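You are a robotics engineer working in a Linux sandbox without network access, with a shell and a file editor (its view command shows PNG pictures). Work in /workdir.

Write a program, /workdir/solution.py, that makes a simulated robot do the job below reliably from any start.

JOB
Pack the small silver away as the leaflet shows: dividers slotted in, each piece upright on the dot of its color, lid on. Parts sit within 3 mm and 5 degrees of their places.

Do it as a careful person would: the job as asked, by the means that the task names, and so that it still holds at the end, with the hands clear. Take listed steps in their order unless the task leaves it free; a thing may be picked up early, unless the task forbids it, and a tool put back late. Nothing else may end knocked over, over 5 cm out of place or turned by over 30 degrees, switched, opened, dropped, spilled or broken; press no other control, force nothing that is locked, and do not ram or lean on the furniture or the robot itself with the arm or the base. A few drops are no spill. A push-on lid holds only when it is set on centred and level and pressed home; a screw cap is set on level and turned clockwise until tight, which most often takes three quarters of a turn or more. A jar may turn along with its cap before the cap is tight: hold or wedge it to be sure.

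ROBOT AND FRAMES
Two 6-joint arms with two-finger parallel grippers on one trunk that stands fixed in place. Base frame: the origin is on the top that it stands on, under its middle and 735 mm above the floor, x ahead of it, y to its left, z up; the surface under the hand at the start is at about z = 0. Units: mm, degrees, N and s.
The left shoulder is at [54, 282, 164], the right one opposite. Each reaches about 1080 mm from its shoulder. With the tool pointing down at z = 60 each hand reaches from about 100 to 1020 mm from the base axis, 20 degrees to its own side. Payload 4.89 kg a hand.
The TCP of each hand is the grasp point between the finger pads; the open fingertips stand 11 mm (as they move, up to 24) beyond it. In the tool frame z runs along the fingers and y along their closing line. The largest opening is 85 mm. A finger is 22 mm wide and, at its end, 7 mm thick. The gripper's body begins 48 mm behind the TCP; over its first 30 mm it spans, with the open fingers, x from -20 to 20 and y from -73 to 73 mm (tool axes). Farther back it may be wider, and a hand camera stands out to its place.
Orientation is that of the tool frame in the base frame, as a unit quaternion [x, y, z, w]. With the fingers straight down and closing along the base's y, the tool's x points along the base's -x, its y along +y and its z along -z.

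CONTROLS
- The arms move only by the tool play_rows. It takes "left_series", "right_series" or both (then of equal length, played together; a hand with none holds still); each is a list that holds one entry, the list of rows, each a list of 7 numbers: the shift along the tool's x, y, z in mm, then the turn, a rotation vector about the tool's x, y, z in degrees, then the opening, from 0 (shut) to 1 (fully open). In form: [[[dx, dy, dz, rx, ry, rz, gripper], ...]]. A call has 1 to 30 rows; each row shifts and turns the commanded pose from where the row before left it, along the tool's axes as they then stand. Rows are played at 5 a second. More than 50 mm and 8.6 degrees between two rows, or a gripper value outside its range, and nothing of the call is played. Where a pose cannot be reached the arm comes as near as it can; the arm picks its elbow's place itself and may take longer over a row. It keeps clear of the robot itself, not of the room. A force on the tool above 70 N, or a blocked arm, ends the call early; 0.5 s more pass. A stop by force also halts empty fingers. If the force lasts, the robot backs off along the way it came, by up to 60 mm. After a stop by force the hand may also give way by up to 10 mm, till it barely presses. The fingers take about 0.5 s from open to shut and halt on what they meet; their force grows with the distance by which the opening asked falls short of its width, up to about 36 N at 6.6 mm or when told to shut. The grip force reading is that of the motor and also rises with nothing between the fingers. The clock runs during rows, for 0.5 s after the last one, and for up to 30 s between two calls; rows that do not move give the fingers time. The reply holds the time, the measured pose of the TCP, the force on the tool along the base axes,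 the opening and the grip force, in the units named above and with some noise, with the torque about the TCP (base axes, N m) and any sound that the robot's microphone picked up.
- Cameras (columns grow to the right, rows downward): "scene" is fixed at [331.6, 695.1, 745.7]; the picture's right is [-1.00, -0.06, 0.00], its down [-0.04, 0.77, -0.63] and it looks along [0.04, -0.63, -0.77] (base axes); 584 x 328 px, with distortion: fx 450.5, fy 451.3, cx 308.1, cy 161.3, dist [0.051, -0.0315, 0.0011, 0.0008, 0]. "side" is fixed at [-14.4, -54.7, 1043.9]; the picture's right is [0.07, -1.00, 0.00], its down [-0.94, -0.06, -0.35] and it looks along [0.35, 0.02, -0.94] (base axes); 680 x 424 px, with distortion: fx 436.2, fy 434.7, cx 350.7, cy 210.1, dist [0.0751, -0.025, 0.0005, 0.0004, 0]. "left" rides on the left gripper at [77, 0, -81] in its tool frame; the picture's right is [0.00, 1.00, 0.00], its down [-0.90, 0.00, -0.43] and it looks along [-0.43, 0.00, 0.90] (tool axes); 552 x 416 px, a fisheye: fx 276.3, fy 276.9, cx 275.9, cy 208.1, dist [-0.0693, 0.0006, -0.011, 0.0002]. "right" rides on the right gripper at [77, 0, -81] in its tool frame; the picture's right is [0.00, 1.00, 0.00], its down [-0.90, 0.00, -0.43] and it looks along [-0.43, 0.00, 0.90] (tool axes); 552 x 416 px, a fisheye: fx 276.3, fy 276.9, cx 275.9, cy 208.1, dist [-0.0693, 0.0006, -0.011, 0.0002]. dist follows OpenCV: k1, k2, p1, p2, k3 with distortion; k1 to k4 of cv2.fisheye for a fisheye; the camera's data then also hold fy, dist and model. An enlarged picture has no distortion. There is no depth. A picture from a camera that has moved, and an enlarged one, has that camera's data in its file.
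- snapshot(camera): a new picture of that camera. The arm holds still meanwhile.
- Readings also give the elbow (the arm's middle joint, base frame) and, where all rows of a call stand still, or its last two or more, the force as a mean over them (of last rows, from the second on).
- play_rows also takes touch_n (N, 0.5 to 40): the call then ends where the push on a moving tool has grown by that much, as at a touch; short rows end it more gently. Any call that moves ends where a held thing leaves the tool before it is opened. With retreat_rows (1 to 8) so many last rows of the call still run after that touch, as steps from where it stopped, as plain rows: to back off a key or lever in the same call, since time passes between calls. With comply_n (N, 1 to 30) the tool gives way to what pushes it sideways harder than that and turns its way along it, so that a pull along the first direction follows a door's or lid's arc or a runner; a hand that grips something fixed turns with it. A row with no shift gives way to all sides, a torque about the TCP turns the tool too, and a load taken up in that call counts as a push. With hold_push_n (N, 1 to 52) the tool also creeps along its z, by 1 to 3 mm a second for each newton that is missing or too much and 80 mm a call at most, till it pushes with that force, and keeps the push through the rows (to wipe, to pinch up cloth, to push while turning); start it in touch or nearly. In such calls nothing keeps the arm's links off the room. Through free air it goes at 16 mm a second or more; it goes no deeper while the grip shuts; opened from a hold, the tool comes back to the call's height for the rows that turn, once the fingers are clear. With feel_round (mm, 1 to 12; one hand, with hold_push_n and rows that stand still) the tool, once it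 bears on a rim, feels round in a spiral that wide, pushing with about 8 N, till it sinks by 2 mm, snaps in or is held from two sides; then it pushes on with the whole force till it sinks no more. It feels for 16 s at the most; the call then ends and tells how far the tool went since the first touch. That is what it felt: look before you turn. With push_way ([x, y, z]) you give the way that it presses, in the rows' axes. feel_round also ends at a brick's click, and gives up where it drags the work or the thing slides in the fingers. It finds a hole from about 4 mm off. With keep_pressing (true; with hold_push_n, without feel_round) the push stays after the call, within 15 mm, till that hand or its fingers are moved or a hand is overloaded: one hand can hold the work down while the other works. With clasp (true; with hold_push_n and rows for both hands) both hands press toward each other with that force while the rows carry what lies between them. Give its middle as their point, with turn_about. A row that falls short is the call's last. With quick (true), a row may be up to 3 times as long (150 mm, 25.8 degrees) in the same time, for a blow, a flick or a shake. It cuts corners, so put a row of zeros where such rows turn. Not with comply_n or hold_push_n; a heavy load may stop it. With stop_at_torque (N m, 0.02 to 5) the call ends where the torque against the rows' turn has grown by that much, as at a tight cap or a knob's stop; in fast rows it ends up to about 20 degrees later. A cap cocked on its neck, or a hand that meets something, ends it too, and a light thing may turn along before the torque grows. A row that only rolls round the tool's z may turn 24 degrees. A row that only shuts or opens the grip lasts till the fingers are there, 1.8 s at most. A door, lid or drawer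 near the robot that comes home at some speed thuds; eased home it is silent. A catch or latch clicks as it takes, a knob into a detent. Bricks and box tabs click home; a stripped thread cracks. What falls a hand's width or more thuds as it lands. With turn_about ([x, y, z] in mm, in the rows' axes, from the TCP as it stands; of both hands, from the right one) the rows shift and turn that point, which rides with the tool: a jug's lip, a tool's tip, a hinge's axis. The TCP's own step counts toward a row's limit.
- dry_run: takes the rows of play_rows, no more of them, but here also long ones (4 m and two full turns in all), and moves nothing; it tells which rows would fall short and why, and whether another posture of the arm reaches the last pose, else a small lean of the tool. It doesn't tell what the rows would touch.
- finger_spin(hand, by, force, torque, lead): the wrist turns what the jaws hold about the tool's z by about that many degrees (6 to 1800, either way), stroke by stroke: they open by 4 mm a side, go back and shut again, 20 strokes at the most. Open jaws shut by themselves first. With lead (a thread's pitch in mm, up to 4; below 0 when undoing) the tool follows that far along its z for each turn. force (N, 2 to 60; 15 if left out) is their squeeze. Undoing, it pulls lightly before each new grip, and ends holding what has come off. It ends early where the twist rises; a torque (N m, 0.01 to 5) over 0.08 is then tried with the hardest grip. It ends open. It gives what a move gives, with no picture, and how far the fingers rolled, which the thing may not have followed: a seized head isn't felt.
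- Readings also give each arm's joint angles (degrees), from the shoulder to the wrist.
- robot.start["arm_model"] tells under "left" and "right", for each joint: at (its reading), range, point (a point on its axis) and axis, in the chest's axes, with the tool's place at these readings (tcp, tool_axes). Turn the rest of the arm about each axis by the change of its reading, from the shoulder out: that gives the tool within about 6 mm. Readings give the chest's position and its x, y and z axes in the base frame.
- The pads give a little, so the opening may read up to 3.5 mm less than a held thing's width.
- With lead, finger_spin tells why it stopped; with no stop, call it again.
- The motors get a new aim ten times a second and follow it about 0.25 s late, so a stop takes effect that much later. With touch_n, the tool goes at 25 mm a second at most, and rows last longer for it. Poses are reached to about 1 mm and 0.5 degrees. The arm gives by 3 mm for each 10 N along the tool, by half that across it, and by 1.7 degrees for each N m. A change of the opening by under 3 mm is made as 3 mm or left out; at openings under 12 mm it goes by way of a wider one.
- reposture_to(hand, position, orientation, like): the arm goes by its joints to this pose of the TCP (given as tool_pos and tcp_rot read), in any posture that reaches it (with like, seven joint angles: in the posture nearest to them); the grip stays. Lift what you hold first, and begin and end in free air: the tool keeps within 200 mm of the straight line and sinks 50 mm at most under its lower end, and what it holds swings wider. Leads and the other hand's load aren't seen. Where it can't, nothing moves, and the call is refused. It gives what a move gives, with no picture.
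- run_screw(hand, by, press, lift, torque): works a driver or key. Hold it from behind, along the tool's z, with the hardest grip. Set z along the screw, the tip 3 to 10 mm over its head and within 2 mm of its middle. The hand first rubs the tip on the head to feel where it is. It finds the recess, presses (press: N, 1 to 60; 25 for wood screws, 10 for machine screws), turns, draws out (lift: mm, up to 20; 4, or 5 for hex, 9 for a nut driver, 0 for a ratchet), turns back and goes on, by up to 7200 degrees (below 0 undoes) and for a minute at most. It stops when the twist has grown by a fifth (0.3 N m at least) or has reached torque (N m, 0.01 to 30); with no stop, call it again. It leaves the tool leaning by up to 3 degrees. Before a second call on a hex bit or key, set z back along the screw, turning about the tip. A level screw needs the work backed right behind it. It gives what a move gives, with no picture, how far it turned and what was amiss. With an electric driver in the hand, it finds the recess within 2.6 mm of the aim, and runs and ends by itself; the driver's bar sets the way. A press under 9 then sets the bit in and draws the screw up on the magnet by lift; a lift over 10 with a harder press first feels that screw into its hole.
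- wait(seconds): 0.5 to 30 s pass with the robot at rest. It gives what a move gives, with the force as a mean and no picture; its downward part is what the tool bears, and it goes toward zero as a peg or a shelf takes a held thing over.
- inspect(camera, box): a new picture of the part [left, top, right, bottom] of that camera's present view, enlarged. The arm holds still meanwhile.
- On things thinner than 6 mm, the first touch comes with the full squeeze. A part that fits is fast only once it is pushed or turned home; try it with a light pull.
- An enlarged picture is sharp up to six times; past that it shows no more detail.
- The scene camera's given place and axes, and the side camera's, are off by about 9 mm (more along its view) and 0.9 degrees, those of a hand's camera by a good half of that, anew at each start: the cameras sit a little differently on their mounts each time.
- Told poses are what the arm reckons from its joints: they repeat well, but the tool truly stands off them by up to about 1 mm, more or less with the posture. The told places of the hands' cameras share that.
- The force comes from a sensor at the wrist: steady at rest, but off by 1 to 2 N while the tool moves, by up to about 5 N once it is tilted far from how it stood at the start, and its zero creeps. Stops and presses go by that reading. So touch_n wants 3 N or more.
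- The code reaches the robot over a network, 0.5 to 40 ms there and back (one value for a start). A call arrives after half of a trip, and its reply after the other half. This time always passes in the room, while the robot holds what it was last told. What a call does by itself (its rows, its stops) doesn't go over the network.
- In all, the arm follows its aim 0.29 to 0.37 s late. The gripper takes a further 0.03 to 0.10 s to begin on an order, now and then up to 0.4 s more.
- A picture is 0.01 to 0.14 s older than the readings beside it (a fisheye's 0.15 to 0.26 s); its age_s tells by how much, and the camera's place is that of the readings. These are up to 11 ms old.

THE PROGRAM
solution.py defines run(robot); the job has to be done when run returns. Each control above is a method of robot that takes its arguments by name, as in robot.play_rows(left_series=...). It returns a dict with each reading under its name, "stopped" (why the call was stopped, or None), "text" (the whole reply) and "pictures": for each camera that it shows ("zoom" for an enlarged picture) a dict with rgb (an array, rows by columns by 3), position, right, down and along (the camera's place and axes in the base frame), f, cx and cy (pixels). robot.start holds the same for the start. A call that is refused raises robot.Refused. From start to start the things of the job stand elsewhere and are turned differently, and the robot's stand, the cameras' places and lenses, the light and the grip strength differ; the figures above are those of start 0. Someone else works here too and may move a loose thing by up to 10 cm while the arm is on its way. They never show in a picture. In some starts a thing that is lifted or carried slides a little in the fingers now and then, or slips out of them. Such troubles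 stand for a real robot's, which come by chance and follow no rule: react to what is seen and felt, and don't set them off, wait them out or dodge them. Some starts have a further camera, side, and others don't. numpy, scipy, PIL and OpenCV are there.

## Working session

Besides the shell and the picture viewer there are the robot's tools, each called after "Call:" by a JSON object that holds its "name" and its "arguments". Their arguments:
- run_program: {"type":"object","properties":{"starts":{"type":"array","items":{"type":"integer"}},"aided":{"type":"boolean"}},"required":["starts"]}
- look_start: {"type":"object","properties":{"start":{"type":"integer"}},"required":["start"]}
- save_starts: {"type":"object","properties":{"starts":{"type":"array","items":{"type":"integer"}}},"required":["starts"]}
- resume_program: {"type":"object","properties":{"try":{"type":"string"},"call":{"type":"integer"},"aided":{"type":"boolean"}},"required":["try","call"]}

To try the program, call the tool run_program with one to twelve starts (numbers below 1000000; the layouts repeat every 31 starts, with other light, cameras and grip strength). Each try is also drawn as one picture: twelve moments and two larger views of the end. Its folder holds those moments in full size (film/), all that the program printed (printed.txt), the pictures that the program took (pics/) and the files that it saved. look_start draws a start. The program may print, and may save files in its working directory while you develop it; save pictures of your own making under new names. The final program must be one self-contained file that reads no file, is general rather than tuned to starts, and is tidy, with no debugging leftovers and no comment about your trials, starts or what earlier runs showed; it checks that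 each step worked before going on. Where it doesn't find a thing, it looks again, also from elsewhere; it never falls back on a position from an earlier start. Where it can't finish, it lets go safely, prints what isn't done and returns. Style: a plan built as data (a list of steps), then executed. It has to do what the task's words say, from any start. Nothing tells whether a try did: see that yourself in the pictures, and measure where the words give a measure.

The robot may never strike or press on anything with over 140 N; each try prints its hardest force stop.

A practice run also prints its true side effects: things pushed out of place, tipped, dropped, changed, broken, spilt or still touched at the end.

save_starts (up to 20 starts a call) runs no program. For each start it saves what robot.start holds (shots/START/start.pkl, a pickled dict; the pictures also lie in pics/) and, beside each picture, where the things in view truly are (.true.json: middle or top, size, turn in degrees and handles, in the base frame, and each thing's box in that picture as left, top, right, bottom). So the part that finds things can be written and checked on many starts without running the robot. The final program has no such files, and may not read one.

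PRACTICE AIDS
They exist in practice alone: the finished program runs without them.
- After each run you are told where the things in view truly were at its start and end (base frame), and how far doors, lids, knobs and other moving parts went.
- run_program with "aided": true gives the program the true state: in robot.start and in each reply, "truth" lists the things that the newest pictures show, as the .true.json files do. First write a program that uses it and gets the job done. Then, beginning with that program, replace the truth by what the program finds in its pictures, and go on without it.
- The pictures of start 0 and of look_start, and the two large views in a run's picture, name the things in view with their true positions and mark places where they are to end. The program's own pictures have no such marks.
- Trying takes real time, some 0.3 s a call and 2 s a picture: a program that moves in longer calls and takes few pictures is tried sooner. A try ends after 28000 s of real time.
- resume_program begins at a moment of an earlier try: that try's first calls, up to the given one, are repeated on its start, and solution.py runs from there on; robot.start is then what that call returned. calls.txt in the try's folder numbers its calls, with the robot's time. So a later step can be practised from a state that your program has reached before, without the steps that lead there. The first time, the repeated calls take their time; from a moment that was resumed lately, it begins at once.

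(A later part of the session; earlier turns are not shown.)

```bash
cd /workdir && cat src/60_cell.py
```

```text
# ---------------------------------------------------------------- the work place

COUNTS = {"lid": 1, "long divider": 1, "short divider": 4, "salt cellar": 2, "pepper pot": 2, "cup": 6}
CLUTTER_TOP = 94.0
TABLE_TOP = Block(pose_of((300, 0, -50)), (1400, 1800, 100))
CLUTTER = Block(pose_of((300, 0, 0)), (1400, 1800, 2 * CLUTTER_TOP))
OUT_OF_BOUNDS = [Block(pose_of((1175, 0, 0)), (1000, 4000, 4000)), Block(pose_of((1040, 1480, 0)), (1000, 2000, 4000))]
OUT_OF_BOUNDS += [Block(pose_of((0, 1500 * side, 0)), (4000, 1000, 4000)) for side in (-1, 1)]
UNSEEN_BACK = [Block(pose_of((660, 0, 140)), (340, 900, 280))]
BOX_PARTS = [Block(pose_of((0, 0, -6)), (132, 306, 12))]
BOX_PARTS += [Block(pose_of((60 * s, 0, RIM_HEIGHT / 2)), (4, 298, RIM_HEIGHT)) for s in (-1, 1)]
BOX_PARTS += [Block(pose_of((0, 147 * s, RIM_HEIGHT / 2)), (124, 4, RIM_HEIGHT)) for s in (-1, 1)]
TOOL_TURNS = np.array([rot_z(yaw) @ rot_y(tilt) @ DOWN for yaw in range(0, 360, 30) for tilt in (0, 22, -18)])
SURVEY_SPOTS = {"left": [(320, 400), (320, 230), (130, 200), (480, 130), (110, -90), (110, -280), (260, -400)],
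                "right": [(150, 40), (330, 0), (480, -100), (300, -200), (500, -380), (330, -480), (130, 330)]}
CALIBRATION_VIEWS = [(0, 0, 0, 230), (0, 0, 20, 300), (0, 70, 0, 300), (0, 150, 0, 230), (130, 0, 15, 260),
                     (0, 0, -20, 200), (-130, 0, 15, 260), (0, -70, 0, 300), (0, -150, 0, 230)]


@dataclass(eq=False)
class Thing:
    kind: str
    pose: np.ndarray
    home: np.ndarray = None  # its place in the box's frame, once it is packed
    snags: int = 0  # how often it could not be taken

    @property
    def model(self):
        return MODELS[self.kind]

    @property
    def centre(self):
        return self.pose[:3, 3]

    @property
    def tilt(self):
        return angle_between(self.pose[:3, 2], UP)

    @property
    def is_fallen_divider(self):
        return self.kind in DIVIDERS and self.tilt > Divider.STANDING_TILT

    def solids(self):
        return self.model.solids(self.pose)

    def corners(self, margin):
        """Points round the thing for a picture to take in."""
        points = self.model.balls[:, :3]
        low, high = points.min(0) - margin, points.max(0) + margin
        return apply(self.pose, list(itertools.product(*np.linspace(low, high, 3).T)))


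class Cell:
    """The two arms and what is known of the table. One arm works while the other is parked."""

    def __init__(self, robot):
        self.robot, self.arms = robot, {hand: Arm(robot, hand) for hand in HANDS}
        for hand in HANDS:
            self.arms[hand].other = self.arms[other_than(hand)]
        self.hand, self.boxes, self.dot_kinds, self.things = None, {}, None, []
        self.leaflet, self.mat, self.holders, self.last_seen, self.letdowns = UNSEEN_BACK, None, [], None, []
        self.random = np.random.default_rng(1)

    @property
    def arm(self):
        return self.arms[self.hand]

    @property
    def box(self):
        """The box's pose as the working arm finds it."""
        return self.boxes[self.hand] if self.hand in self.boxes else next(iter(self.boxes.values()))

    def hands(self):
        return sorted(HANDS, key=lambda hand: hand != self.hand)

    def solids(self, without=None):
        parts = [Block(self.box @ part.pose, part.size) for part in BOX_PARTS] if self.boxes else []
        parts += [block for holder in self.holders for block in holder.model.blocks(holder.pose)]
        parts += [solid for thing in self.things if thing is not without for solid in thing.solids()]
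        return TRUNK + OUT_OF_BOUNDS + self.leaflet + parts

    def high_solids(self, without=None):
        """What is in the way of moves above the table's clutter."""
        tall = [solid for thing in self.things if thing is not without for solid in thing.solids()
                if thing.kind == "lid" or thing.centre[2] + thing.model.lowest(thing.pose[:3, :3]) > CLUTTER_TOP - 2]
        return [CLUTTER] + TRUNK + OUT_OF_BOUNDS + self.leaflet + tall

    # ------------------------------------------------------------ getting about

    def swing(self, arm, joints, load=NO_LOAD, without=None, stride=42):
        """Takes an arm through free air to these joint angles."""
        arm.settle()
        balls = np.r_[hand_balls(arm.jaw * FULL_OPENING), hand_balls(arm.opening)]
        for seed in range(5):
            way = find_way(arm.hand, arm.joints, joints, arm.other.joints, balls, load, self.high_solids(without), seed)
            if way is None:
                continue
            steps = joint_steps(arm.hand, way, stride, 7.5)
            poses = list(tool_poses(arm.hand, steps)[1:])
            tight = own_gap(arm.hand, steps, arm.other.joints).min() < 25
            if not tight or arm.can_follow(poses):
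                arm.play(poses)
                return
        raise NoWay(f"no way for the {arm.hand} arm")

    def use(self, hand):
        """Parks the other arm, so that this one has the whole table."""
        other = self.arms[other_than(hand)]
        if np.abs(other.joints - PARKED).max() > 3:
            self.swing(other, PARKED)
            other.settle()
        self.hand = hand
        return self.arm

    def travel(self, pose, **options):
        joints = solve_joints(self.hand, pose, POSTURE)[0]
        if np.isnan(joints).any():
            raise NoWay(f"the {self.hand} arm does not reach that far")
        self.swing(self.arm, joints, **options)
        self.arm.settle()
        if apart(self.arm.pose, pose)[0] > 8:
            raise Trouble(f"the {self.hand} arm did not get to its pose")

    def reachable(self, hand, poses):
        """Joint angles for these poses, and which of them the open hand may take up in free air."""
        joints = solve_joints(hand, poses, POSTURE)
        fine = ~np.isnan(joints).any(1) & (np.abs(joints[:, 4] - 90) < 65)
        fine[fine] = own_gap(hand, joints[fine], PARKED) > 4
        fine[fine] = room_gap(hand, joints[fine], HAND_HULL, self.high_solids()) > 14
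        return joints, fine

    # ------------------------------------------------------------ looking

    def viewpoints(self, hand, points, distance, slants, subject):
        """Tool poses that show these points: poses, joint angles, directions to the camera, and how much is hidden.

        If the points belong to a divider, its faces count as hidden in views along its length."""
        arm, centre = self.arms[hand], points.mean(0)
        start = self.random.uniform(0, 30)
        ways = np.array([rot_z(start + yaw) @ rot_y(slant) @ UP
                         for slant in slants for yaw in range(0, 360, 30 if slant else 360)])
        ways, turns = np.repeat(ways, len(TOOL_TURNS), 0), np.tile(TOOL_TURNS, (len(ways), 1, 1))
        eyes = centre + distance * ways
        poses = np.tile(np.eye(4), (len(ways), 1, 1))
        poses[:, :3, :3], poses[:, :3, 3] = turns, eyes - turns @ arm.mount[:3, 3]
        local = np.einsum("nki,nij->nkj", np.r_[[centre], points] - eyes[:, None], turns @ arm.mount[:3, :3])
        hidden = 1 - sample(arm.outlook, arm.lens.pixels(local)).mean(1)
        joints, fine = self.reachable(hand, poses)
        fine &= (unit(local[:, 0])[:, 2] > 0.85) & (hidden < 0.5)
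        poses, joints, ways, eyes, hidden = (column[fine] for column in (poses, joints, ways, eyes, hidden))
        sight = centre + np.linspace(0.1, 0.85, 16)[:, None] * (eyes - centre)[:, None]
        own = [Rod(a[:, None], b[:, None], radius) for a, b, radius in arm_rods(hand, joints)[:6]]
        hidden += np.clip(1 - gap_to(own + TRUNK + self.leaflet, sight, 0) / 40, 0, 2)
        hidden += np.clip(1 - gap_to(self.solids(subject), sight, 0) / 18, 0, 1) / 2
        if subject is not None and subject.kind in DIVIDERS:
            hidden += np.maximum(0.42 - np.abs(ways @ unit(np.cross(UP, subject.pose[:3, 0]))), 0) * 1.6
        return poses, joints, ways, hidden + np.clip(1 - own_gap(hand, joints, PARKED) / 30, 0, 1) / 4

    def look(self, points, distance, slants, count, subject=None, hands=None, zoom=True, earlier=()):
        """Pictures of these points from directions that lie well apart, also from those of the earlier ones."""
        options = {}
        for hand in hands or self.hands():
            options[hand] = self.viewpoints(hand, points, distance, slants, subject)
            ways = options[hand][2][options[hand][3] < 0.4]
            if len(ways) and (count == 1 or (ways @ ways.T).min() < 0.8):
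                break
        else:
            hand = max(options, key=lambda hand: (options[hand][3] < 1).sum())
        poses, joints, ways, hidden = options[hand]
        arm, views, left = self.use(hand) if len(poses) else None, [], np.ones(len(poses), bool)
        for _ in range(count + 4):
            if len(views) == count or not left.any():
                break
            cost = 5 * hidden + np.abs(joints - arm.joints).max(1) / 150
            for view in [*earlier, *views]:
                cost += 4 * np.maximum(ways @ unit(view.eye - points.mean(0)) - 0.55, 0)
            choice = np.flatnonzero(left)[cost[left].argmin()]
            left &= np.abs(joints - joints[choice]).max(1) > 12
            arm.set_jaw(FULL_OPENING)
            with contextlib.suppress(NoWay):
                self.travel(poses[choice])
                views.append(arm.close_up(points) if zoom else arm.snapshot())
        return views

    def overlook(self, spot, distance=370, hands=None):
        """A wide picture from above a spot of the table, in a list; an empty list if no arm gets there."""
        ring = circle_edges((*spot, 20), 150, PLAIN, 12).points
        return self.look(ring, distance, (0, 14), 1, hands=hands, zoom=False)

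    def survey(self, hand, jitter=0):
        return [view for spot in SURVEY_SPOTS[hand]
                for view in self.overlook(spot + self.random.uniform(-jitter, jitter, 2), hands=[hand])]

    def learn_camera(self, hand):
        """Finds the box, and from its dots how the hand's camera sits and sees colours."""
        arm, box = self.use(hand), self.box if self.boxes else None
        for spot in itertools.product((280, 180, 380), (0, 150, -150)):
            for view in self.overlook(spot, hands=[hand]) if box is None else ():
                box = spot_box(view, floor_pattern, 0, range(-88, 92, 4))
        if box is None:
            raise Trouble("the box is not in sight")
        corners, views = apply(box, rectangle_edges(70, 150, 0).points), []
        for along, yaw, tilt, distance in CALIBRATION_VIEWS:
            axes = rot_z(yaw + self.random.uniform(-4, 4)) @ rot_y(tilt) @ DOWN
            eye = apply(box, (0, along, 0)) - distance * axes @ rot_y(-10) @ UP
            pose = pose_of(eye - axes @ NOMINAL_MOUNT[:3, 3], axes)
            if self.reachable(hand, pose[None])[1][0]:
                self.travel(pose)
                views.append(arm.close_up(corners))
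        arm.correction, self.boxes[hand] = calibrate(views, box)
        floor, self.dot_kinds = read_dots(views[0], self.box)
        arm.balance = arm.balance * FLOOR_COLOUR / FLOOR_COLOUR.mean() * floor.mean() / floor
        if any(self.dot_kinds.count(kind) != COUNTS[kind] for kind in PIECES):
            raise Trouble("the dots' colours are not clear")

    def fit_box(self, views, guess, slack, reaches):
        """Fits the box, with what is packed in it, near this pose."""
        points = apply(self.box, BOX_EDGES.points)
        solids = [solid for solid in self.solids() if solid.distance(self.box[:3, 3]) < 200]

        def edges_for(view, now):
            return BOX_EDGES.only(clear_sight(apply(self.box @ inverse(now), view.eye), points, solids))

        return fit_pose(views, guess, edges_for, (slack, slack, 0, 0, 0, slack / 5), reaches)

    def find_box(self):
        """Looks whether the box has been moved; what is packed goes along with it."""
        guess = self.box
        for _ in range(3):
            views = self.look(apply(guess, RIM_EDGES.points), 290, (0, 14), 3)
            pose, share = self.fit_box(views, guess, 6, (7, 4, 1.8, 1.2))
            if share > 0.55:
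                break
            for view in self.overlook(self.box[:2, 3] + self.random.uniform(-40, 40, 2)):
                spot = spot_box(view, rim_pattern, RIM_HEIGHT, yaw_of(self.box) + np.arange(-50, 51, 2))
                guess = guess if spot is None else shifted(spot, (self.box[2, 3] - FLOOR_Z) * UP)
        if share > 0.55 and (np.array(apart(pose, self.box)) > (1.0, 0.4)).any():
            shift = pose @ inverse(self.box)
            self.boxes = {hand: shift @ box for hand, box in self.boxes.items()}
            for thing in self.things:
                thing.pose = thing.pose if thing.home is None else shift @ thing.pose

    # ------------------------------------------------------------ keeping track of the things

    def beside_box(self, places):
        """How far these places lie outside the box's walls, at whatever height."""
        return Block(self.box, (*BOX_INSIDE, 999)).distance(places)

    def within_mat(self, places):
        """How far these places lie inside the mat's edge, at whatever height."""
        return -Block(self.mat.pose, (*self.mat.size[:2], 999)).distance(places)

    def levels_at(self, place):
        """Heights of what a thing near this place may rest or lean on."""
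        ground = np.array([*place[:2], MAT_Z])
        beside_box, within_mat = self.beside_box(place), self.within_mat(ground)
        beside_lid = gap_to([thing.solids()[0] for thing in self.things if thing.kind == "lid"],
                            np.array([[ground + 30 * UP]]), 0)[0]
        packed = {thing.kind for thing in self.things if thing.home is not None} | set(DIVIDERS)
        free = min(beside_box, beside_lid) > 0
        supports = [(0, free and within_mat < 45), (MAT_Z, free and within_mat > -45), (FLOOR_Z, beside_box <= 0),
                    (MAT_Z + MODELS["lid"].height, beside_lid < 24),
                    *[(FLOOR_Z + MODELS[kind].height, beside_box < 24) for kind in packed]]
        return np.unique([level for level, there in supports if there])

    def taken(self, place, without=None):
        return gap_to(self.solids(without), np.array([[place]]), 0)[0] < 6

    def has_room(self, thing):
        """Whether a thing may be in its supposed place for all that is known of the others."""
        if thing.kind not in DIVIDERS:
            return thing.kind == "lid" or not self.taken(thing.centre)
        points = apply(thing.pose, np.linspace(-0.45, 0.45, 27)[:, None] * (thing.model.size[0], 0, 0))
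        return (gap_to(self.solids(), points[:, None], 0) < 2.5).mean() < 0.45

    def dots(self):
        return [Drum(self.box @ pose_of(dot), DOT_RADIUS, 0) for dot in DOTS]

    def piece_candidates(self, kind, views):
        """Tries the usual attitudes wherever a piece may be and, failing that, any attitude where it was last seen."""
        def search(near, turns):
            showing, levels = best_views(views, near, 3), self.levels_at(near)
            levels = [level for level in (levels if turns is RESTING else spread(levels)) if -60 < level - near[2] < 25]
            known = any(score > 0.3 and np.linalg.norm((pose[:3, 3] - near)[:2]) < 24 for score, pose, _ in found)
            if showing and levels and not known and not self.taken(near):
                score, pose = search_pose(MODELS[kind], showing, near, levels, self.solids() + self.dots(), turns)
                score *= min(len(showing) / 2, 1)
                found.append((score, pose, score > CLEAR_SCORE and turns is RESTING))

        found, places = [], hunches(kind, views, 0) + hunches(kind, views, MODELS["lid"].height)
        for place in places:
            search(place, RESTING)
        for place in sorted(places, key=self.way_from_loss):
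            clear = sum(score > CLEAR_SCORE for score, _, _ in found)
            if clear < self.missing()[kind] and self.way_from_loss(place) < 190:
                search(place, TUMBLED)
        found.sort(key=lambda entry: -entry[0])
        return [(Thing(kind, pose), sure) for score, pose, sure in found if score > 0.07]

    def way_from_loss(self, place):
        return np.inf if self.last_seen is None else np.linalg.norm((place - self.last_seen)[:2])

    def candidates(self, kind, views):
        """Things of this kind that the views may show, the likeliest first, each with whether it is beyond doubt."""
        if kind in PIECES:
            return self.piece_candidates(kind, views)
        model = MODELS[kind]
        top, feature = MAT_Z + model.height, (lambda view: tinge(view.rgb, RED)) if kind == "lid" else lightness
        yaws = np.arange(-180, 0, 400 / model.size[0])
        found = spot_oblongs(*blend(views, top, feature), top - model.height / 2, model.size[:2], yaws, 0.3)
        found = [(score, pose) for score, pose in found if kind == "lid" or self.beside_box(pose[:3, 3]) > 12]
        if kind == "lid" or not self.holders:
            return [(Thing(kind, pose), score > 0.6) for score, pose in found[:12]]
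        found += [(0.55, self.box @ seat) for seat in SEATS[kind]]
        for level in (MAT_Z, FLOOR_Z + model.height, MAT_Z + MODELS["lid"].height):
            for score, pose in spot_oblongs(*blend(views, level + 3, lightness), 0, model.size[::2], yaws, 0.3):
                found += [(score, pose @ pose_of((0, 0, ground + model.size[1] / 2), rot_x(90)))
                          for ground in self.levels_at(pose[:3, 3]) if abs(ground - level) < 10]
        return [(Thing(kind, pose), False) for _, pose in sorted(found, key=lambda entry: -entry[0])]

    def measure(self, thing, views, enough=0.38):
        """Refits a thing near its supposed pose; gives False if the views do not show enough of its edges there."""
        model, solids = thing.model, self.solids(thing)
        if not views:
            return False
        if thing.kind in DIVIDERS and not thing.is_fallen_divider and self.beside_box(thing.centre) < 0:
            share = fit_model(model, views, thing.pose, (0, 0.3, 1, 0, 0.5, 0), (1.4, 1, 0.8), solids, tinted=False)[1]
            return share > enough - 0.05
        if thing.kind not in PIECES:
            pose, share = fit_slab(model, views, thing.pose, solids)
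            if share < max(enough, 0.48 if thing.kind == "lid" else 0.62):
                return False
            thing.pose = pose
            if thing.is_fallen_divider:
                thing.pose = model.right_way_up(views, pose)
            return True
        levels = self.levels_at(thing.centre)
        for turns, heights in ((RESTING, levels), (TUMBLED, spread(levels))):
            score, pose = search_pose(model, views, thing.centre, heights, solids + self.dots(), turns)
            reaches = (4, 2.5) * (turns is TUMBLED) + (2.5, 1.5, 1, 0.8)
            pose, share = fit_model(model, views, pose, (4, 4, 4, 8, 8, 0), reaches, solids)
            clear = score > 0.12 and share > max(enough, 0.5 * (turns is RESTING))
            found = clear and not self.taken(pose[:3, 3], thing)
            if found and (pose[2, 2] > 0.9 or painted_right(model, views, pose, solids)):
                thing.pose = brought_to_rest(model, views, pose, levels, solids)
                return True
        return False

    def examine(self, thing):
        """Looks closely at a thing from two sides, and from two more if in doubt; gives False if it is not there."""
        distance, views = max(235 - thing.centre[2] / 2, 1.6 * thing.model.radius), []
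        for enough in (0.54, 0.38):
            views += self.look(thing.corners(16), distance, (22, 34), 2, thing, earlier=views)
            if self.measure(thing, views, enough):
                return True
        return False

    def missing(self):
        return Counter(COUNTS) - Counter(thing.kind for thing in self.things)

    def take_stock(self, views):
        """Adds the things that are not accounted for, as far as these views show them: first those beyond doubt."""
        doubtful = {kind: [] for kind in self.missing() if views}
        for kind, things in doubtful.items():
            for thing, sure in self.candidates(kind, views):
                if not sure:
                    things.append(thing)
                elif kind in self.missing() and self.has_room(thing):
                    self.things.append(thing)
        for kind, things in doubtful.items():
            self.look_into(kind, things)
        if not self.missing():
            self.letdowns = []

    def look_into(self, kind, things):
        """Examines doubtful things, the likeliest first; places that were examined in vain before wait their turn."""
        def rank(thing):
            offsets = (np.reshape(self.letdowns, (-1, 3)) - thing.centre) * (1, 1, kind not in PIECES)
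            return things.index(thing) + 6 * (np.linalg.norm(offsets, axis=1) < 12).sum()

        limit = len(self.letdowns) + 4
        while kind in self.missing() and len(self.letdowns) < limit and any(map(self.has_room, things)):
            thing = min(filter(self.has_room, things), key=rank)
            things.remove(thing)
            if self.examine(thing) and self.has_room(thing):
                self.things.append(thing)
            else:
                self.letdowns.append(thing.centre)

    def find_missing(self):
        """Looks round where a thing was last seen, then over the whole table, till every thing is accounted for."""
        if self.last_seen is not None and self.missing():
            ring = circle_edges((*self.last_seen[:2], 20), 120, PLAIN, 12).points
            self.take_stock(self.look(ring, 300, (0, 14, 24), 3, zoom=False))
        if self.missing():
            self.take_stock([view for hand in self.hands() for view in self.survey(hand, 20)])
        if self.missing():
            self.things = [thing for thing in self.things if thing.home is not None or self.examine(thing)]
            self.take_stock([view for hand in self.hands() for view in self.survey(hand, 70)])
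        if self.missing():
            raise Trouble("not found: " + ", ".join(self.missing()))

    def lose(self, thing):
        """Forgets where a thing was, so that it will be looked for."""
        self.things.remove(thing)
        self.last_seen = thing.centre
        raise Trouble(f"a {thing.kind} is not where it was")

    def get_to_know(self):
        views = []
        for hand in HANDS:
            if hand not in self.boxes:
                self.learn_camera(hand)
            views += self.survey(hand, 10)
        self.mat = spot_mat(views)
        self.leaflet = spot_leaflet(views, self.box)
        self.take_stock(views)
        self.find_missing()
        dividers = [thing for thing in self.things if thing.kind in DIVIDERS]
        for thing in dividers:
            if not self.examine(thing):
                self.lose(thing)
        self.holders = [Thing(thing.kind, thing.pose) for thing in dividers]
```

```bash
cd /workdir && cat src/70_hands.py
```

```text
# ---------------------------------------------------------------- moving things

FINGER_PLAY = 13.0
LEAST_GAP = 1.5
ENTRY_HEIGHT = 34.0
BELIEVED_SLIDES = 3
PROBES = np.array([(0, 0, 0), (0.8, 0, 0), (-0.8, 0, 0), (0, 0.7, 0), (0, -0.7, 0)])
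PASSING_HEIGHT, PASSING_BACK, PASSING_OPENING = 175.0, pose_of((0, 0, -110)), 36.0


@dataclass
class Way:
    """How a hand gets to a thing in this pose and away again: shifts of the tool, from the grasp up to free air."""
    hand: str
    pose: np.ndarray
    shifts: list
    cost: float


@dataclass
class Move:
    grasp: Grasp
    fetch: Way
    goals: list
    cost: float


@dataclass
class Passing:
    """The first hand's grasp on a divider and its way there, the divider's pose as it is passed, the second grasp."""
    pinch: Grasp
    fetch: Way
    pose: np.ndarray
    grasp: Grasp
    cost: float


def way_points(shifts, stride=7.0):
    return np.concatenate([np.linspace(a, b, 2 + int(np.linalg.norm(b - a) / stride))[1:]
                           for a, b in zip(shifts, shifts[1:])])


def crowding(gap, comfort):
    """A cost that grows as a gap shrinks below what is comfortable."""
    return np.where(gap < LEAST_GAP, np.inf, 10 * np.maximum(1 - gap / comfort, 0) ** 2)


class Handler(Cell):
    """Picks things up and sets them down."""

    def __init__(self, robot):
        super().__init__(robot)
        self.held, self.grasp, self.origin, self.free_force = None, None, None, 0.0
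        self.exit, self.ruled_out, self.vouched_for, self.slides = [], [], [], 0

    # ------------------------------------------------------------ planning

    def pose_costs(self, hand, tools, balls, load, solids):
        """How awkward it is for the arm to take up each of these tool poses."""
        joints = solve_joints(hand, tools, POSTURE)
        fine = ~np.isnan(joints).any(1) & (np.abs(joints[:, 4] - 90) < 68) & (np.abs(joints[:, 5]) < 166)
        costs = np.full(len(tools), np.inf)
        if fine.any():
            joints, centres = joints[fine], balls_at(tools[fine], balls)
            near = [solid for solid in solids if solid.distance(tools[0, :3, 3]) < 330]
            links = gap_to(self.high_solids()[1:], *rod_balls(arm_rods(hand, joints)[4:], 5))
            costs[fine] = (crowding(gap_to(near, centres, balls[:, 3]), 11) + crowding(links - 8, 25) / 3
                           + crowding(gap_to([TABLE_TOP, self.mat], centres, balls[:, 3]), 5) / 2
                           + crowding(own_gap(hand, joints, PARKED, load), 25) / 3)
        return costs

    def ways_out(self, thing, pose, tool, balls):
        """Shifts that take the hand above the clutter: straight up or, for a piece, first a little aside."""
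        lowest = (apply(tool, balls[:, :3])[:, 2] - balls[:, 3]).min()
        bottom = pose[2, 3] - thing.model.lowest(pose[:3, :3]) - 0.2 * thing.model.radius * (thing.kind not in PIECES)
        rise = max(CLUTTER_TOP + 8 - min(lowest, bottom), 45)
        ahead = np.cross(tool[:3, 1], UP)
        asides = [-32 * tool[:3, 2], 35 * ahead, -35 * ahead] if thing.kind in PIECES else []
        detours = [[0 * UP, 4 * UP, 4 * UP + aside, aside * (1, 1, 0) + rise * UP] for aside in asides]
        return [[0 * UP, rise * UP], *detours]

    def best_way(self, hand, thing, poses, grasp, limit=np.inf):
        """The best way for this grasp on a thing in one of the poses, or None if none costs less than the limit."""
        model, solids = thing.model, self.solids(thing)
        poses = np.reshape([pose @ model.symmetries for pose in poses], (-1, 4, 4))
        tools = poses @ grasp.tool
        fine = (np.abs(tools[:, 2, 1]) < 0.4) & (tools[:, 2, 2] < -0.2)
        for other_hand, tool in self.ruled_out:
            fine &= (other_hand != hand) | (np.abs(tools - tool)[:, :3] / (0.2, 0.2, 0.2, 15) > 1).any((1, 2))
        poses, tools = poses[fine], tools[fine]
        balls, load = hand_balls(grasp.width + FINGER_PLAY), placed(inverse(grasp.tool), model.balls)
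        start = self.arms[hand].joints if hand == self.hand else READY
        effort = (np.degrees(np.arccos(np.clip(-tools[:, 2, 2], -1, 1))) / 28) ** 2 + 12 * tools[:, 2, 1] ** 2
        effort += grasp.risk + np.nan_to_num(np.abs(solve_joints(hand, tools, POSTURE) - start)[:, 5]) / 250
        at_grasp, best = effort + self.pose_costs(hand, tools, balls, load, solids), None
        for k in np.argsort(at_grasp)[:10]:
            for shifts in self.ways_out(thing, poses[k], tools[k], balls):
                if at_grasp[k] + 0.4 * (len(shifts) - 2) >= limit:
                    break
                path = np.array([shifted(tools[k], shift) for shift in way_points(shifts)])
                cost = max(at_grasp[k], effort[k] + self.pose_costs(hand, path, balls, load, solids).max())
                cost += 0.4 * (len(shifts) - 2)
                if thing.kind in PIECES and cost < limit:
                    brush = gap_to(model.solids(poses[k]), balls_at(path, balls), balls[:, 3]).min()
                    scrape = gap_to(solids + [self.mat] * (len(shifts) > 2), balls_at(path[1:], load), load[:, 3]).min()
                    cost += crowding(brush, 4.5) + crowding(max(scrape + 3, LEAST_GAP), 8)
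                if cost < limit:
                    best, limit = Way(hand, poses[k], shifts, cost), cost
        return best

    def plan_move(self, thing, goals, limit):
        """The cheapest move below the limit that takes a thing to one of the goal poses, or None."""
        best = None
        for hand in self.hands():
            change = 1.0 * (hand != self.hand)
            for grasp in thing.model.grasps:
                fetch = self.best_way(hand, thing, [thing.pose], grasp, limit - change)
                bring = fetch and self.best_way(hand, thing, goals, grasp, limit - change - fetch.cost)
                if bring:
                    limit = change + fetch.cost + bring.cost
                    best = Move(grasp, fetch, goals, limit)
        return best

    def spare_places(self, thing, turns):
        """Poses for a piece, turned in these ways, on the roomiest free spots of the mat."""
        spots = TABLE.places(MAT_Z + 12)[::8, ::8].reshape(-1, 3)
        racks = [solid for holder in self.holders for solid in holder.solids()]
        room = np.min([gap_to(self.solids(thing), spots[:, None], 0), gap_to(racks, spots[:, None], 33),
                       self.beside_box(spots), 1.5 * self.within_mat(spots)], 0)
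        chosen = []
        for k in np.argsort(-room):
            if room[k] > 36 and len(chosen) < 3 and all(np.linalg.norm(spots[k] - spot) > 70 for spot in chosen):
                chosen.append(spots[k])
        return [pose_of((*spot[:2], MAT_Z + thing.model.lowest(turn)), turn) for spot in chosen for turn in turns]

    def free_holders(self, thing):
        """The poses in which a divider could stand in a holder."""
        solids = [solid for other in self.things if other is not thing for solid in other.solids()]
        return [holder.pose for holder in self.holders if holder.kind == thing.kind
                and gap_to(solids, balls_at(holder.pose[None], thing.model.balls), 0)[0] > 5]

    def clear_places(self, thing):
        """Poses near where it lay in which a pinched divider has most room to fall flat on the mat."""
        (x, y, _), axes = self.origin[:3, 3], self.origin[:3, :3]
        poses = np.array([pose_of((x, y, MAT_Z + 4 + thing.model.lowest(axes)) + step * heading(way), rot_z(yaw) @ axes)
                          for step in (15, 30, 50, 80) for way in range(0, 360, 30) for yaw in (-15, 0, 15)])
        room = gap_to(self.solids(thing), balls_at(poses, thing.model.balls), 0)
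        room = np.minimum(room, self.within_mat(poses[:, :3, 3]) - 20)
        return [poses[k] for k in np.argsort(-room)[:4] if room[k] > 2]

    def resting_places(self, thing):
        """Lists of poses in which the held thing may be left for now, the best first."""
        hanging = [turn @ DOWN @ self.grasp.tool[:3, :3].T for turn in attitudes((0, 45))]
        as_held = [shifted(pose, 10 * UP) for pose in self.spare_places(thing, hanging)]
        back = [[shifted(self.origin, rise * UP)] for rise in (0, 5, 12, 25)]
        if thing.kind in PIECES:
            return [self.spare_places(thing, [LEVEL]), self.spare_places(thing, attitudes((90, 45))), as_held, *back]
        if thing.kind in DIVIDERS:
            return [self.free_holders(thing), self.clear_places(thing), *back, as_held]
        return back

    def plan_shove(self, thing):
        """How shut fingertips push a leaning divider off its support: the hand and three tool poses, or None."""
        model, solids, best = thing.model, self.solids(thing), (40, None)
        rising = model.height * thing.pose[:3, 2] * np.sign(thing.pose[2, 2])
        push = unit(np.cross(UP, thing.pose[:3, 0]))
        push *= -np.sign(push @ rising)
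        stroke = 12 - (rising @ push if rising[2] > 0.6 * model.height else 0)
        for hand, place, yaw in itertools.product(HANDS, model.pinch_places, range(0, 360, 90)):
            x, y, z = apply(thing.pose, (place, 0, 0)) + rising / 2 - (11 if yaw % 180 else 7) * push
            touch = pose_of((x, y, max(z - 7, MAT_Z + 3) + fingertip(0)), rot_z(yaw_of(thing.pose) + yaw) @ DOWN)
            start, end = shifted(touch, -5 * push), shifted(touch, stroke * push)
            top = shifted(start, (CLUTTER_TOP + 35 - start[2, 3]) * UP)
            path = np.array(line(top, start, 7) + line(start, end, 4))
            cost = self.pose_costs(hand, path, hand_balls(0), NO_LOAD, solids).max()
            cost += abs(place) / 8 + (hand != self.hand)
            if cost < best[0]:
                best = (cost, (hand, top, start, end))
        return best[1]

    def pinches(self, thing):
        """The grasps across a fallen divider that a hand can get to, each with its way, the easiest first."""
        found = [(pinch, self.best_way(hand, thing, [thing.pose], pinch, 45))
                 for hand in HANDS for pinch in thing.model.edge_grasps(thing.pose)]
        return sorted(((pinch, way) for pinch, way in found if way), key=lambda entry: entry[1].cost)

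    def meeting_cost(self, giver, giving, taking):
        """How awkward it is for the two hands to meet at these tool poses."""
        joints, fine = zip(*[self.reachable(hand, np.array([tool, tool @ PASSING_BACK]))
                             for hand, tool in ((giver, giving), (other_than(giver), taking))])
        a, b = (placed(tool, hand_balls(PASSING_OPENING)) for tool in (giving, taking))
        gap = (cdist(a[:, :3], b[:, :3]) - a[:, 3:] - b[:, 3]).min()
        return np.abs(joints)[..., 5].sum() / 150 + crowding(gap - 8, 25) if np.all(fine) else np.inf

    def plan_passing(self, thing, pinches):
        """The best way to pass a pinched divider to the other hand, which can stand it in a holder, or None.

        The hands meet over the holders if they can, where a slip does least harm."""
        model, holders, pairs, best = thing.model, self.free_holders(thing), [], None
        for taker, place, yaw in itertools.product(HANDS, model.pinch_places[::2], (0, 180)):
            grasp = model.face_grasp(place, yaw, 5)
            bring = self.best_way(taker, thing, holders, grasp, 45)
            pairs += [(fetch.cost + bring.cost + abs(abs(pinch.contact[0] - place) - 90) / 12, pinch, fetch, grasp)
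                      for pinch, fetch in pinches
                      if bring and fetch.hand != taker and abs(pinch.contact[0] - place) > 55]
        x, y, _ = np.mean([holder.centre for holder in self.holders], 0)
        for share, ahead in itertools.product((1, 0.8, 0.5, 0), (20, 80)):
            for cost, pinch, fetch, grasp in sorted(pairs, key=lambda pair: pair[0])[:80]:
                lean = rot_x(-MIRROR[fetch.hand][1] * thing.tilt / 2)
                held_out = pose_of((x + ahead, share * y, PASSING_HEIGHT), lean)
                pose = min(held_out @ model.symmetries, key=lambda pose: (pose @ pinch.tool)[2, 2])
                cost += self.meeting_cost(fetch.hand, pose @ pinch.tool, pose @ grasp.tool)
                if cost < (best.cost if best else np.inf):
                    best = Passing(pinch, fetch, pose, grasp, cost)
            if best:
                break
        return best

    def next_move(self, thing, goal):
        """A move to the goal or, where that is awkward, to a place from which the piece can be taken better."""
        best = self.plan_move(thing, [goal], 45)
        if thing.kind in PIECES and (best is None or best.cost > 8):
            best = self.plan_move(thing, self.spare_places(thing, [LEVEL]), best.cost - 7 if best else 45) or best
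        if thing.kind in PIECES and (best is None or best.cost > 25):
            lying = [pose for pose in self.spare_places(thing, attitudes((90, 45))) if self.easy_from(thing, pose)]
            best = self.plan_move(thing, lying, best.cost - 14 if best else 45) or best
        return best

    def easy_from(self, thing, pose):
        """Whether a piece that lay like this could be stood up without trouble."""
        grasps = [grasp for grasp in thing.model.grasps if 0.6 < -grasp.tool[2, 2] < 0.8]
        return any(self.best_way(hand, thing, [pose], grasp, 8) for hand in self.hands() for grasp in grasps)

    # ------------------------------------------------------------ looking out

    def confirm(self, thing):
        """Looks for a resting thing from where the hand is, and refits its place if it is small enough to see whole."""
        views, solids = [self.arm.close_up(thing.corners(8))], self.solids(thing)
        pose, share = fit_model(thing.model, views, thing.pose, (3, 3, 0, 0, 0, 2), (4, 2, 1.2, 0.8), solids, LEVEL)
        if thing.model.radius > 100:
            return share > 0.2 and apart(pose, thing.pose)[0] < 4.5
        thing.pose = pose if share > 0.35 else thing.pose
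        return share > 0.35

    def check_neighbours(self, target):
        """Makes sure that the pieces round the target still are where they were."""
        view = self.arm.snapshot()
        for thing in list(self.things):
            near = thing.kind in PIECES and np.linalg.norm(thing.centre - target.centre) < 190
            if near and thing.home is None and thing not in self.vouched_for and not self.shows(view, thing):
                self.vouched_for.append(thing)
                if not self.examine(thing):
                    self.lose(thing)
                return False
        return True

    def shows(self, view, thing):
        """False if the view has a clear sight of a piece's place and the piece is not to be seen there."""
        points = ball_points(thing.centre, 20)
        if (view.sees(points) & clear_sight(view.eye, points, self.solids(thing))).mean() < 0.7:
            return True
        level = thing.centre[2] - thing.model.lowest(thing.pose[:3, :3])
        return search_pose(thing.model, [view], thing.centre, [level], (), [thing.pose[:3, :3]], 6)[0] > 0.1

    def check_hold(self):
        """Looks how the held thing sits in the fingers; False if that can't be told, or if a divider has slid.

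        A divider that seems to slide time after time is left to the sense of touch."""
        arm, thing = self.arm, self.held
        arm.settle()
        thing.pose = arm.pose @ inverse(self.grasp.tool)
        if thing.kind in DIVIDERS:
            mark = self.grasp.contact[0] + thing.model.to_mark
            around = ball_points(apply(thing.pose, (mark - 6, 0, thing.model.height / 2)), 30)
            slid = self.slides < BELIEVED_SLIDES and thing.model.has_slid(arm.close_up(around), thing.pose, mark)
            self.slides += slid
            return not slid
        view, pads = arm.close_up(thing.corners(14)), pose_of(apply(thing.pose, self.grasp.contact), arm.pose[:3, :3])
        pose, share = fit_held(thing.model, view, thing.pose, pads)
        if share > 0.35:
            thing.pose = pose
            self.grasp = replace(self.grasp, tool=inverse(pose) @ arm.pose, contact=apply(inverse(pose), pads[:3, 3]))
        return share > 0.35

    # ------------------------------------------------------------ the moves

    def enter(self, route):
        """Follows tool poses down from free air. Gives False if the hand or its load touches something."""
        poses = [pose for a, b in zip([self.arm.aim, *route], route) for pose in line(a, b, 5)]
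        if not self.arm.can_follow(poses):
            self.ruled_out.append((self.hand, route[-1]))
            raise Trouble(f"the {self.hand} arm can't get down there")
        self.exit = route[::-1]
        if self.arm.play(poses, touch_n=5):
            return False
        self.arm.go_exactly(route[-1])
        self.free_force = self.arm.read("wrist_force")[2]
        return True

    def pull_free(self):
        """Lifts a divider or the lid off the box; if the box comes along, sets it down again and lets go."""
        arm, thing, start = self.arm, self.held, self.arm.aim
        arm.slide(shifted(start, (ENTRY_HEIGHT - 2) * UP), stride=4)
        arm.settle()
        if self.free_force - arm.read("wrist_force")[2] > (5 if thing.kind == "lid" else 1.3):
            arm.slide(start, stride=1.5, touch_n=8)
            self.let_go()
            raise Trouble(f"the {thing.kind} sticks to the box")

    def leave(self):
        """Takes the hand back up the way it came."""
        arm, thing = self.arm, self.held
        if self.exit and thing is not None and thing.kind not in PIECES and self.beside_box(thing.centre) < 0:
            self.pull_free()
        while len(self.exit) > 1 and self.exit[0][2, 3] < arm.aim[2, 3] + 1:
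            self.exit.pop(0)
        route = [pose_of(pose[:3, 3], arm.aim[:3, :3]) for pose in self.exit]
        if route:
            arm.play([pose for a, b in zip([arm.aim, *route], route) for pose in line(a, b, 7)])
        self.exit = []

    def approach(self, way, grasp, **options):
        """Goes to the top of a way down."""
        try:
            self.travel(shifted(way.pose @ grasp.tool, way.shifts[-1]), **options)
        except NoWay:
            self.ruled_out.append((way.hand, way.pose @ grasp.tool))
            raise

    def pick(self, thing, grasp, way):
        arm, self.vouched_for = self.arms[way.hand], [thing]
        while True:
            thing.pose = way.pose
            self.use(way.hand).set_jaw(grasp.width + FINGER_PLAY)
            self.approach(way, grasp)
            if self.check_neighbours(thing):
                break
            way = self.best_way(way.hand, thing, [thing.pose], grasp, way.cost + 5)
            if way is None:
                raise Trouble(f"the things round the {thing.kind} have moved")
        if not self.confirm(thing):
            raise Trouble(f"the {thing.kind} is no longer there")
        if not self.enter([shifted(thing.pose @ grasp.tool, shift) for shift in way.shifts[::-1]]):
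            raise Trouble(f"something is in the way to the {thing.kind}")
        if thing.snags < 2 and not (self.confirm(thing) and apart(thing.pose @ grasp.tool, arm.pose)[0] < 3):
            thing.snags += 1
            raise Trouble(f"the {thing.kind} is not between the fingers")
        if thing.is_fallen_divider and arm.slide(shifted(arm.aim, -9 * UP), stride=0.8, touch_n=4):
            arm.go_exactly(shifted(arm.aim, (fingertip(grasp.width) - fingertip(arm.opening)) * UP))
        tool = inverse(thing.pose) @ arm.pose
        if not grasp.width - 5 < arm.grip(0) < grasp.width + 2.5:
            arm.grip(grasp.width + FINGER_PLAY)
            raise Trouble(f"the fingers missed the {thing.kind}")
        squared = grasp.tool[:3, :3] @ rot_y(turn_of(grasp.tool[:3, :3].T @ tool[:3, :3])[1])
        centred = tool[:3, 3] - (tool[:3, 3] - grasp.tool[:3, 3]) @ squared[:, 1] * squared[:, 1]
        self.held, self.grasp, self.origin = thing, replace(grasp, tool=pose_of(centred, squared)), thing.pose
        thing.home, thing.snags = None, 0
        self.leave()

    def bring(self, goals):
        """Carries the held thing to above one of the goal poses; gives the way down."""
        way = self.best_way(self.hand, self.held, goals, self.grasp)
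        if way is None:
            raise Trouble(f"no way to set the {self.held.kind} down")
        load = placed(inverse(self.grasp.tool), self.held.model.balls)
        self.approach(way, self.grasp, load=load, without=self.held, stride=30)
        return way

    def short_of(self, goal):
        """How far the held thing is above its goal."""
        return self.arm.pose[2, 3] - (goal @ self.grasp.tool)[2, 3]

    def come_down(self, goal, way, height):
        """Takes the held thing down to this height above its goal. Gives False if it touches something before."""
        tool = goal @ self.grasp.tool
        shifts = [shift for shift in way.shifts[:0:-1] if shift[2] > height] + [height * UP]
        return self.enter([shifted(tool, shift) for shift in shifts])

    def lower(self, way):
        """Lowers the held thing till it rests on something."""
        height, stride = (4, 1) if self.held.kind in PIECES else (ENTRY_HEIGHT, 1.5)
        if self.come_down(way.pose, way, height):
            self.arm.slide(shifted(way.pose @ self.grasp.tool, -12 * UP), stride=stride, touch_n=5)

    def press_home(self, goal, force, leeway):
        """Presses the held thing down, and feels about if it stays more than the leeway above its goal."""
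        arm, tool = self.arm, goal @ self.grasp.tool
        for width in (0, 1.2, 2.6):
            if width:
                start = pose_of((*tool[:2, 3], arm.aim[2, 3]), tool[:3, :3])
                spiral = [width * np.sin(np.radians(turn / 4)) * heading(turn) for turn in np.linspace(0, 720, 28)]
                arm.play([shifted(start, offset) for offset in spiral], hold_push_n=7)
            arm.play([arm.aim] * 8, hold_push_n=force)
            if self.short_of(goal) < leeway:
                return

    def slot_in(self, way):
        """Lowers a divider into its slots, trying a little to each side where it catches."""
        arm = self.arm
        box, share = self.fit_box([arm.close_up(apply(self.box, RIM_EDGES.points))], self.box, 1, (1.8, 1.2))
        if share < 0.35:
            raise Trouble("the box is not where it was")
        goal = box @ inverse(self.box) @ way.pose
        if not (self.come_down(goal, way, ENTRY_HEIGHT) and self.check_hold()):
            raise Trouble(f"the {self.held.kind} has slid in the fingers")
        for probe in PROBES:
            tool = goal @ pose_of(probe) @ self.grasp.tool
            arm.go_exactly(shifted(tool, ENTRY_HEIGHT * UP))
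            arm.slide(shifted(tool, -6 * UP), stride=1.4, touch_n=4)
            if self.short_of(goal) < 11:
                return

    def let_go(self):
        self.held.pose = self.arm.pose @ inverse(self.grasp.tool)
        self.arm.grip(self.grasp.width + FINGER_PLAY)
        self.held = None
        self.leave()

    def put(self, goals):
        """Sets the held thing down in one of the goal poses."""
        thing = self.held
        for _ in range(3):
            way, before = self.bring(goals), self.grasp
            if not self.check_hold():
                raise Trouble(f"the {thing.kind} has slid in the fingers")
            if (np.array(apart(before.tool, self.grasp.tool)) < (4, 5)).all():
                break
        if thing.kind in DIVIDERS:
            self.slot_in(way)
        else:
            self.lower(way)
        if thing.kind == "lid":
            self.press_home(way.pose, 28, 11)
        if self.short_of(way.pose) > 12:
            raise Trouble(f"the {thing.kind} does not go down")
        self.let_go()
        thing.pose = way.pose

    def put_back(self):
        """Gets rid of the held thing: a divider in a holder, a piece on a free spot, else where it came from."""
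        thing = self.held
        if thing.kind not in DIVIDERS:
            self.check_hold()
        choices = (goals for limit, goals in itertools.product((30, np.inf), self.resting_places(thing))
                   if self.best_way(self.hand, thing, goals, self.grasp, limit))
        way = self.bring(next(choices, []))
        self.lower(way)
        in_holder = thing.kind in DIVIDERS and way.pose[2, 2] > 0.99
        if in_holder:
            self.press_home(way.pose, 14, 2)
        self.let_go()
        thing.pose = way.pose if in_holder else thing.pose

    def pass_over(self, pose, grasp):
        """Holds a divider out in this pose and lets the other hand take it."""
        giver, taker, thing = self.arm, self.arm.other, self.held
        load = placed(inverse(self.grasp.tool), thing.model.balls)
        self.travel(pose @ self.grasp.tool, load=load, without=thing, stride=25)
        giver.go_exactly(pose @ self.grasp.tool)
        thing.pose = pose
        taker.set_jaw(PASSING_OPENING)
        self.swing(taker, solve_joints(taker.hand, pose @ grasp.tool @ PASSING_BACK, POSTURE)[0])
        taker.settle()
        try:
            arrived = not taker.slide(pose @ grasp.tool, stride=4, touch_n=5)
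            if not (arrived and 1 < taker.grip(0) < 12):
                raise Trouble(f"the {taker.hand} hand missed the {thing.kind}")
            self.hand, self.grasp = taker.hand, grasp
        finally:
            empty = self.arm.other
            empty.grip(FULL_OPENING / 2)
            empty.slide(empty.aim @ PASSING_BACK, stride=8)
        self.use(taker.hand)

    def shove(self, thing, hand, top, start, end):
        """Pushes a leaning divider till it falls flat."""
        arm = self.use(hand)
        arm.set_jaw(0)
        self.travel(top)
        if not self.enter([top, start]):
            raise Trouble(f"something is in the way to the {thing.kind}")
        arm.slide(end, stride=1.5, touch_n=6)
        stroke = arm.aim[:3, 3] - start[:3, 3]
        x, y, _ = thing.centre + stroke - 3 * unit(stroke)
        thing.pose = pose_of((x, y, MAT_Z + thing.model.size[1] / 2), rot_z(yaw_of(thing.pose)) @ rot_x(90))
        self.leave()

    def stand_up(self, thing):
        """Takes a fallen divider a step nearer to standing in a holder.

        One that leans would swivel in a pinch, so it is pushed flat. One that lies flat is pinched and passed to the
        other hand, which stands it up; where the hands can't meet like that, it is first laid on a free spot."""
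        shove = self.plan_shove(thing) if 15 < abs(thing.tilt - 90) < 72 else None
        if shove:
            self.shove(thing, *shove)
            return
        pinches = self.pinches(thing)
        if not pinches:
            thing.snags += 1
            raise Trouble(f"no way to take the fallen {thing.kind}")
        passing = self.plan_passing(thing, pinches)
        if passing is None:
            self.pick(thing, *pinches[0])
        else:
            self.pick(thing, passing.pinch, passing.fetch)
            self.pass_over(passing.pose, passing.grasp)
        self.put_back()

    def feel_ends(self, thing):
        """Presses a divider that stands in the box down at both ends, with shut fingers; gives how high each is."""
        model = thing.model
        way = min(filter(None, (self.best_way(hand, thing, [thing.pose], model.grasps[0]) for hand in self.hands())),
                  key=lambda way: way.cost + 9 * (way.hand != self.hand), default=None)
        if way is None:
            raise Trouble(f"no way to the {thing.kind}")
        arm, axes, heights = self.use(way.hand), way.pose[:3, :3].T @ thing.pose[:3, :3] @ DOWN, []
        arm.set_jaw(0)
        for place in model.press_places:
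            tool = thing.pose @ pose_of((place, 3, model.height / 2 + fingertip(0)), axes)
            self.travel(shifted(tool, 46 * UP))
            self.exit = [arm.aim]
            if arm.slide(shifted(tool, -9 * UP), stride=2, touch_n=5):
                arm.play([arm.aim] * 6, hold_push_n=14)
            heights.append(arm.pose[2, 3] - tool[2, 3])
            self.leave()
        return heights

    def make_room(self, thing, goal):
        """Sets a piece aside that is close to this thing or to its goal; gives False if there is none to move.

        A packed piece is taken out only to get at a piece that is stuck beside it."""
        def gap(pose):
            return gap_to(thing.solids() + thing.model.solids(goal), pose[None, None, :3, 3], 0)[0]

        stuck = thing.kind in PIECES and thing.snags > 1
        near = [other for other in self.things if other is not thing and other.kind in PIECES
                and (gap(other.pose) < 90 if other.home is None else stuck and gap(other.pose) < 36)]
        for other in sorted(near, key=lambda other: gap(other.pose)):
            if not self.examine(other):
                self.lose(other)
            for turns in ([LEVEL], attitudes((90, 45))):
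                move = self.plan_move(other, [pose for pose in self.spare_places(other, turns) if gap(pose) > 100], 22)
                if move:
                    self.pick(other, move.grasp, move.fetch)
                    self.put(move.goals)
                    return True
        return False

    def recover(self):
        """After a mishap: brings the hand up and empties it."""
        thing, arm = self.held, self.arm
        if thing is not None:
            thing.pose = arm.pose @ inverse(self.grasp.tool)
            if arm.dropped or arm.opening < max(self.grasp.width - 9, 1):
                self.held = None
                self.things.remove(thing)
                self.last_seen = thing.centre
        arm.dropped = arm.other.dropped = False
        self.leave()
        if self.held is not None:
            self.use(self.hand)
            self.put_back()
```

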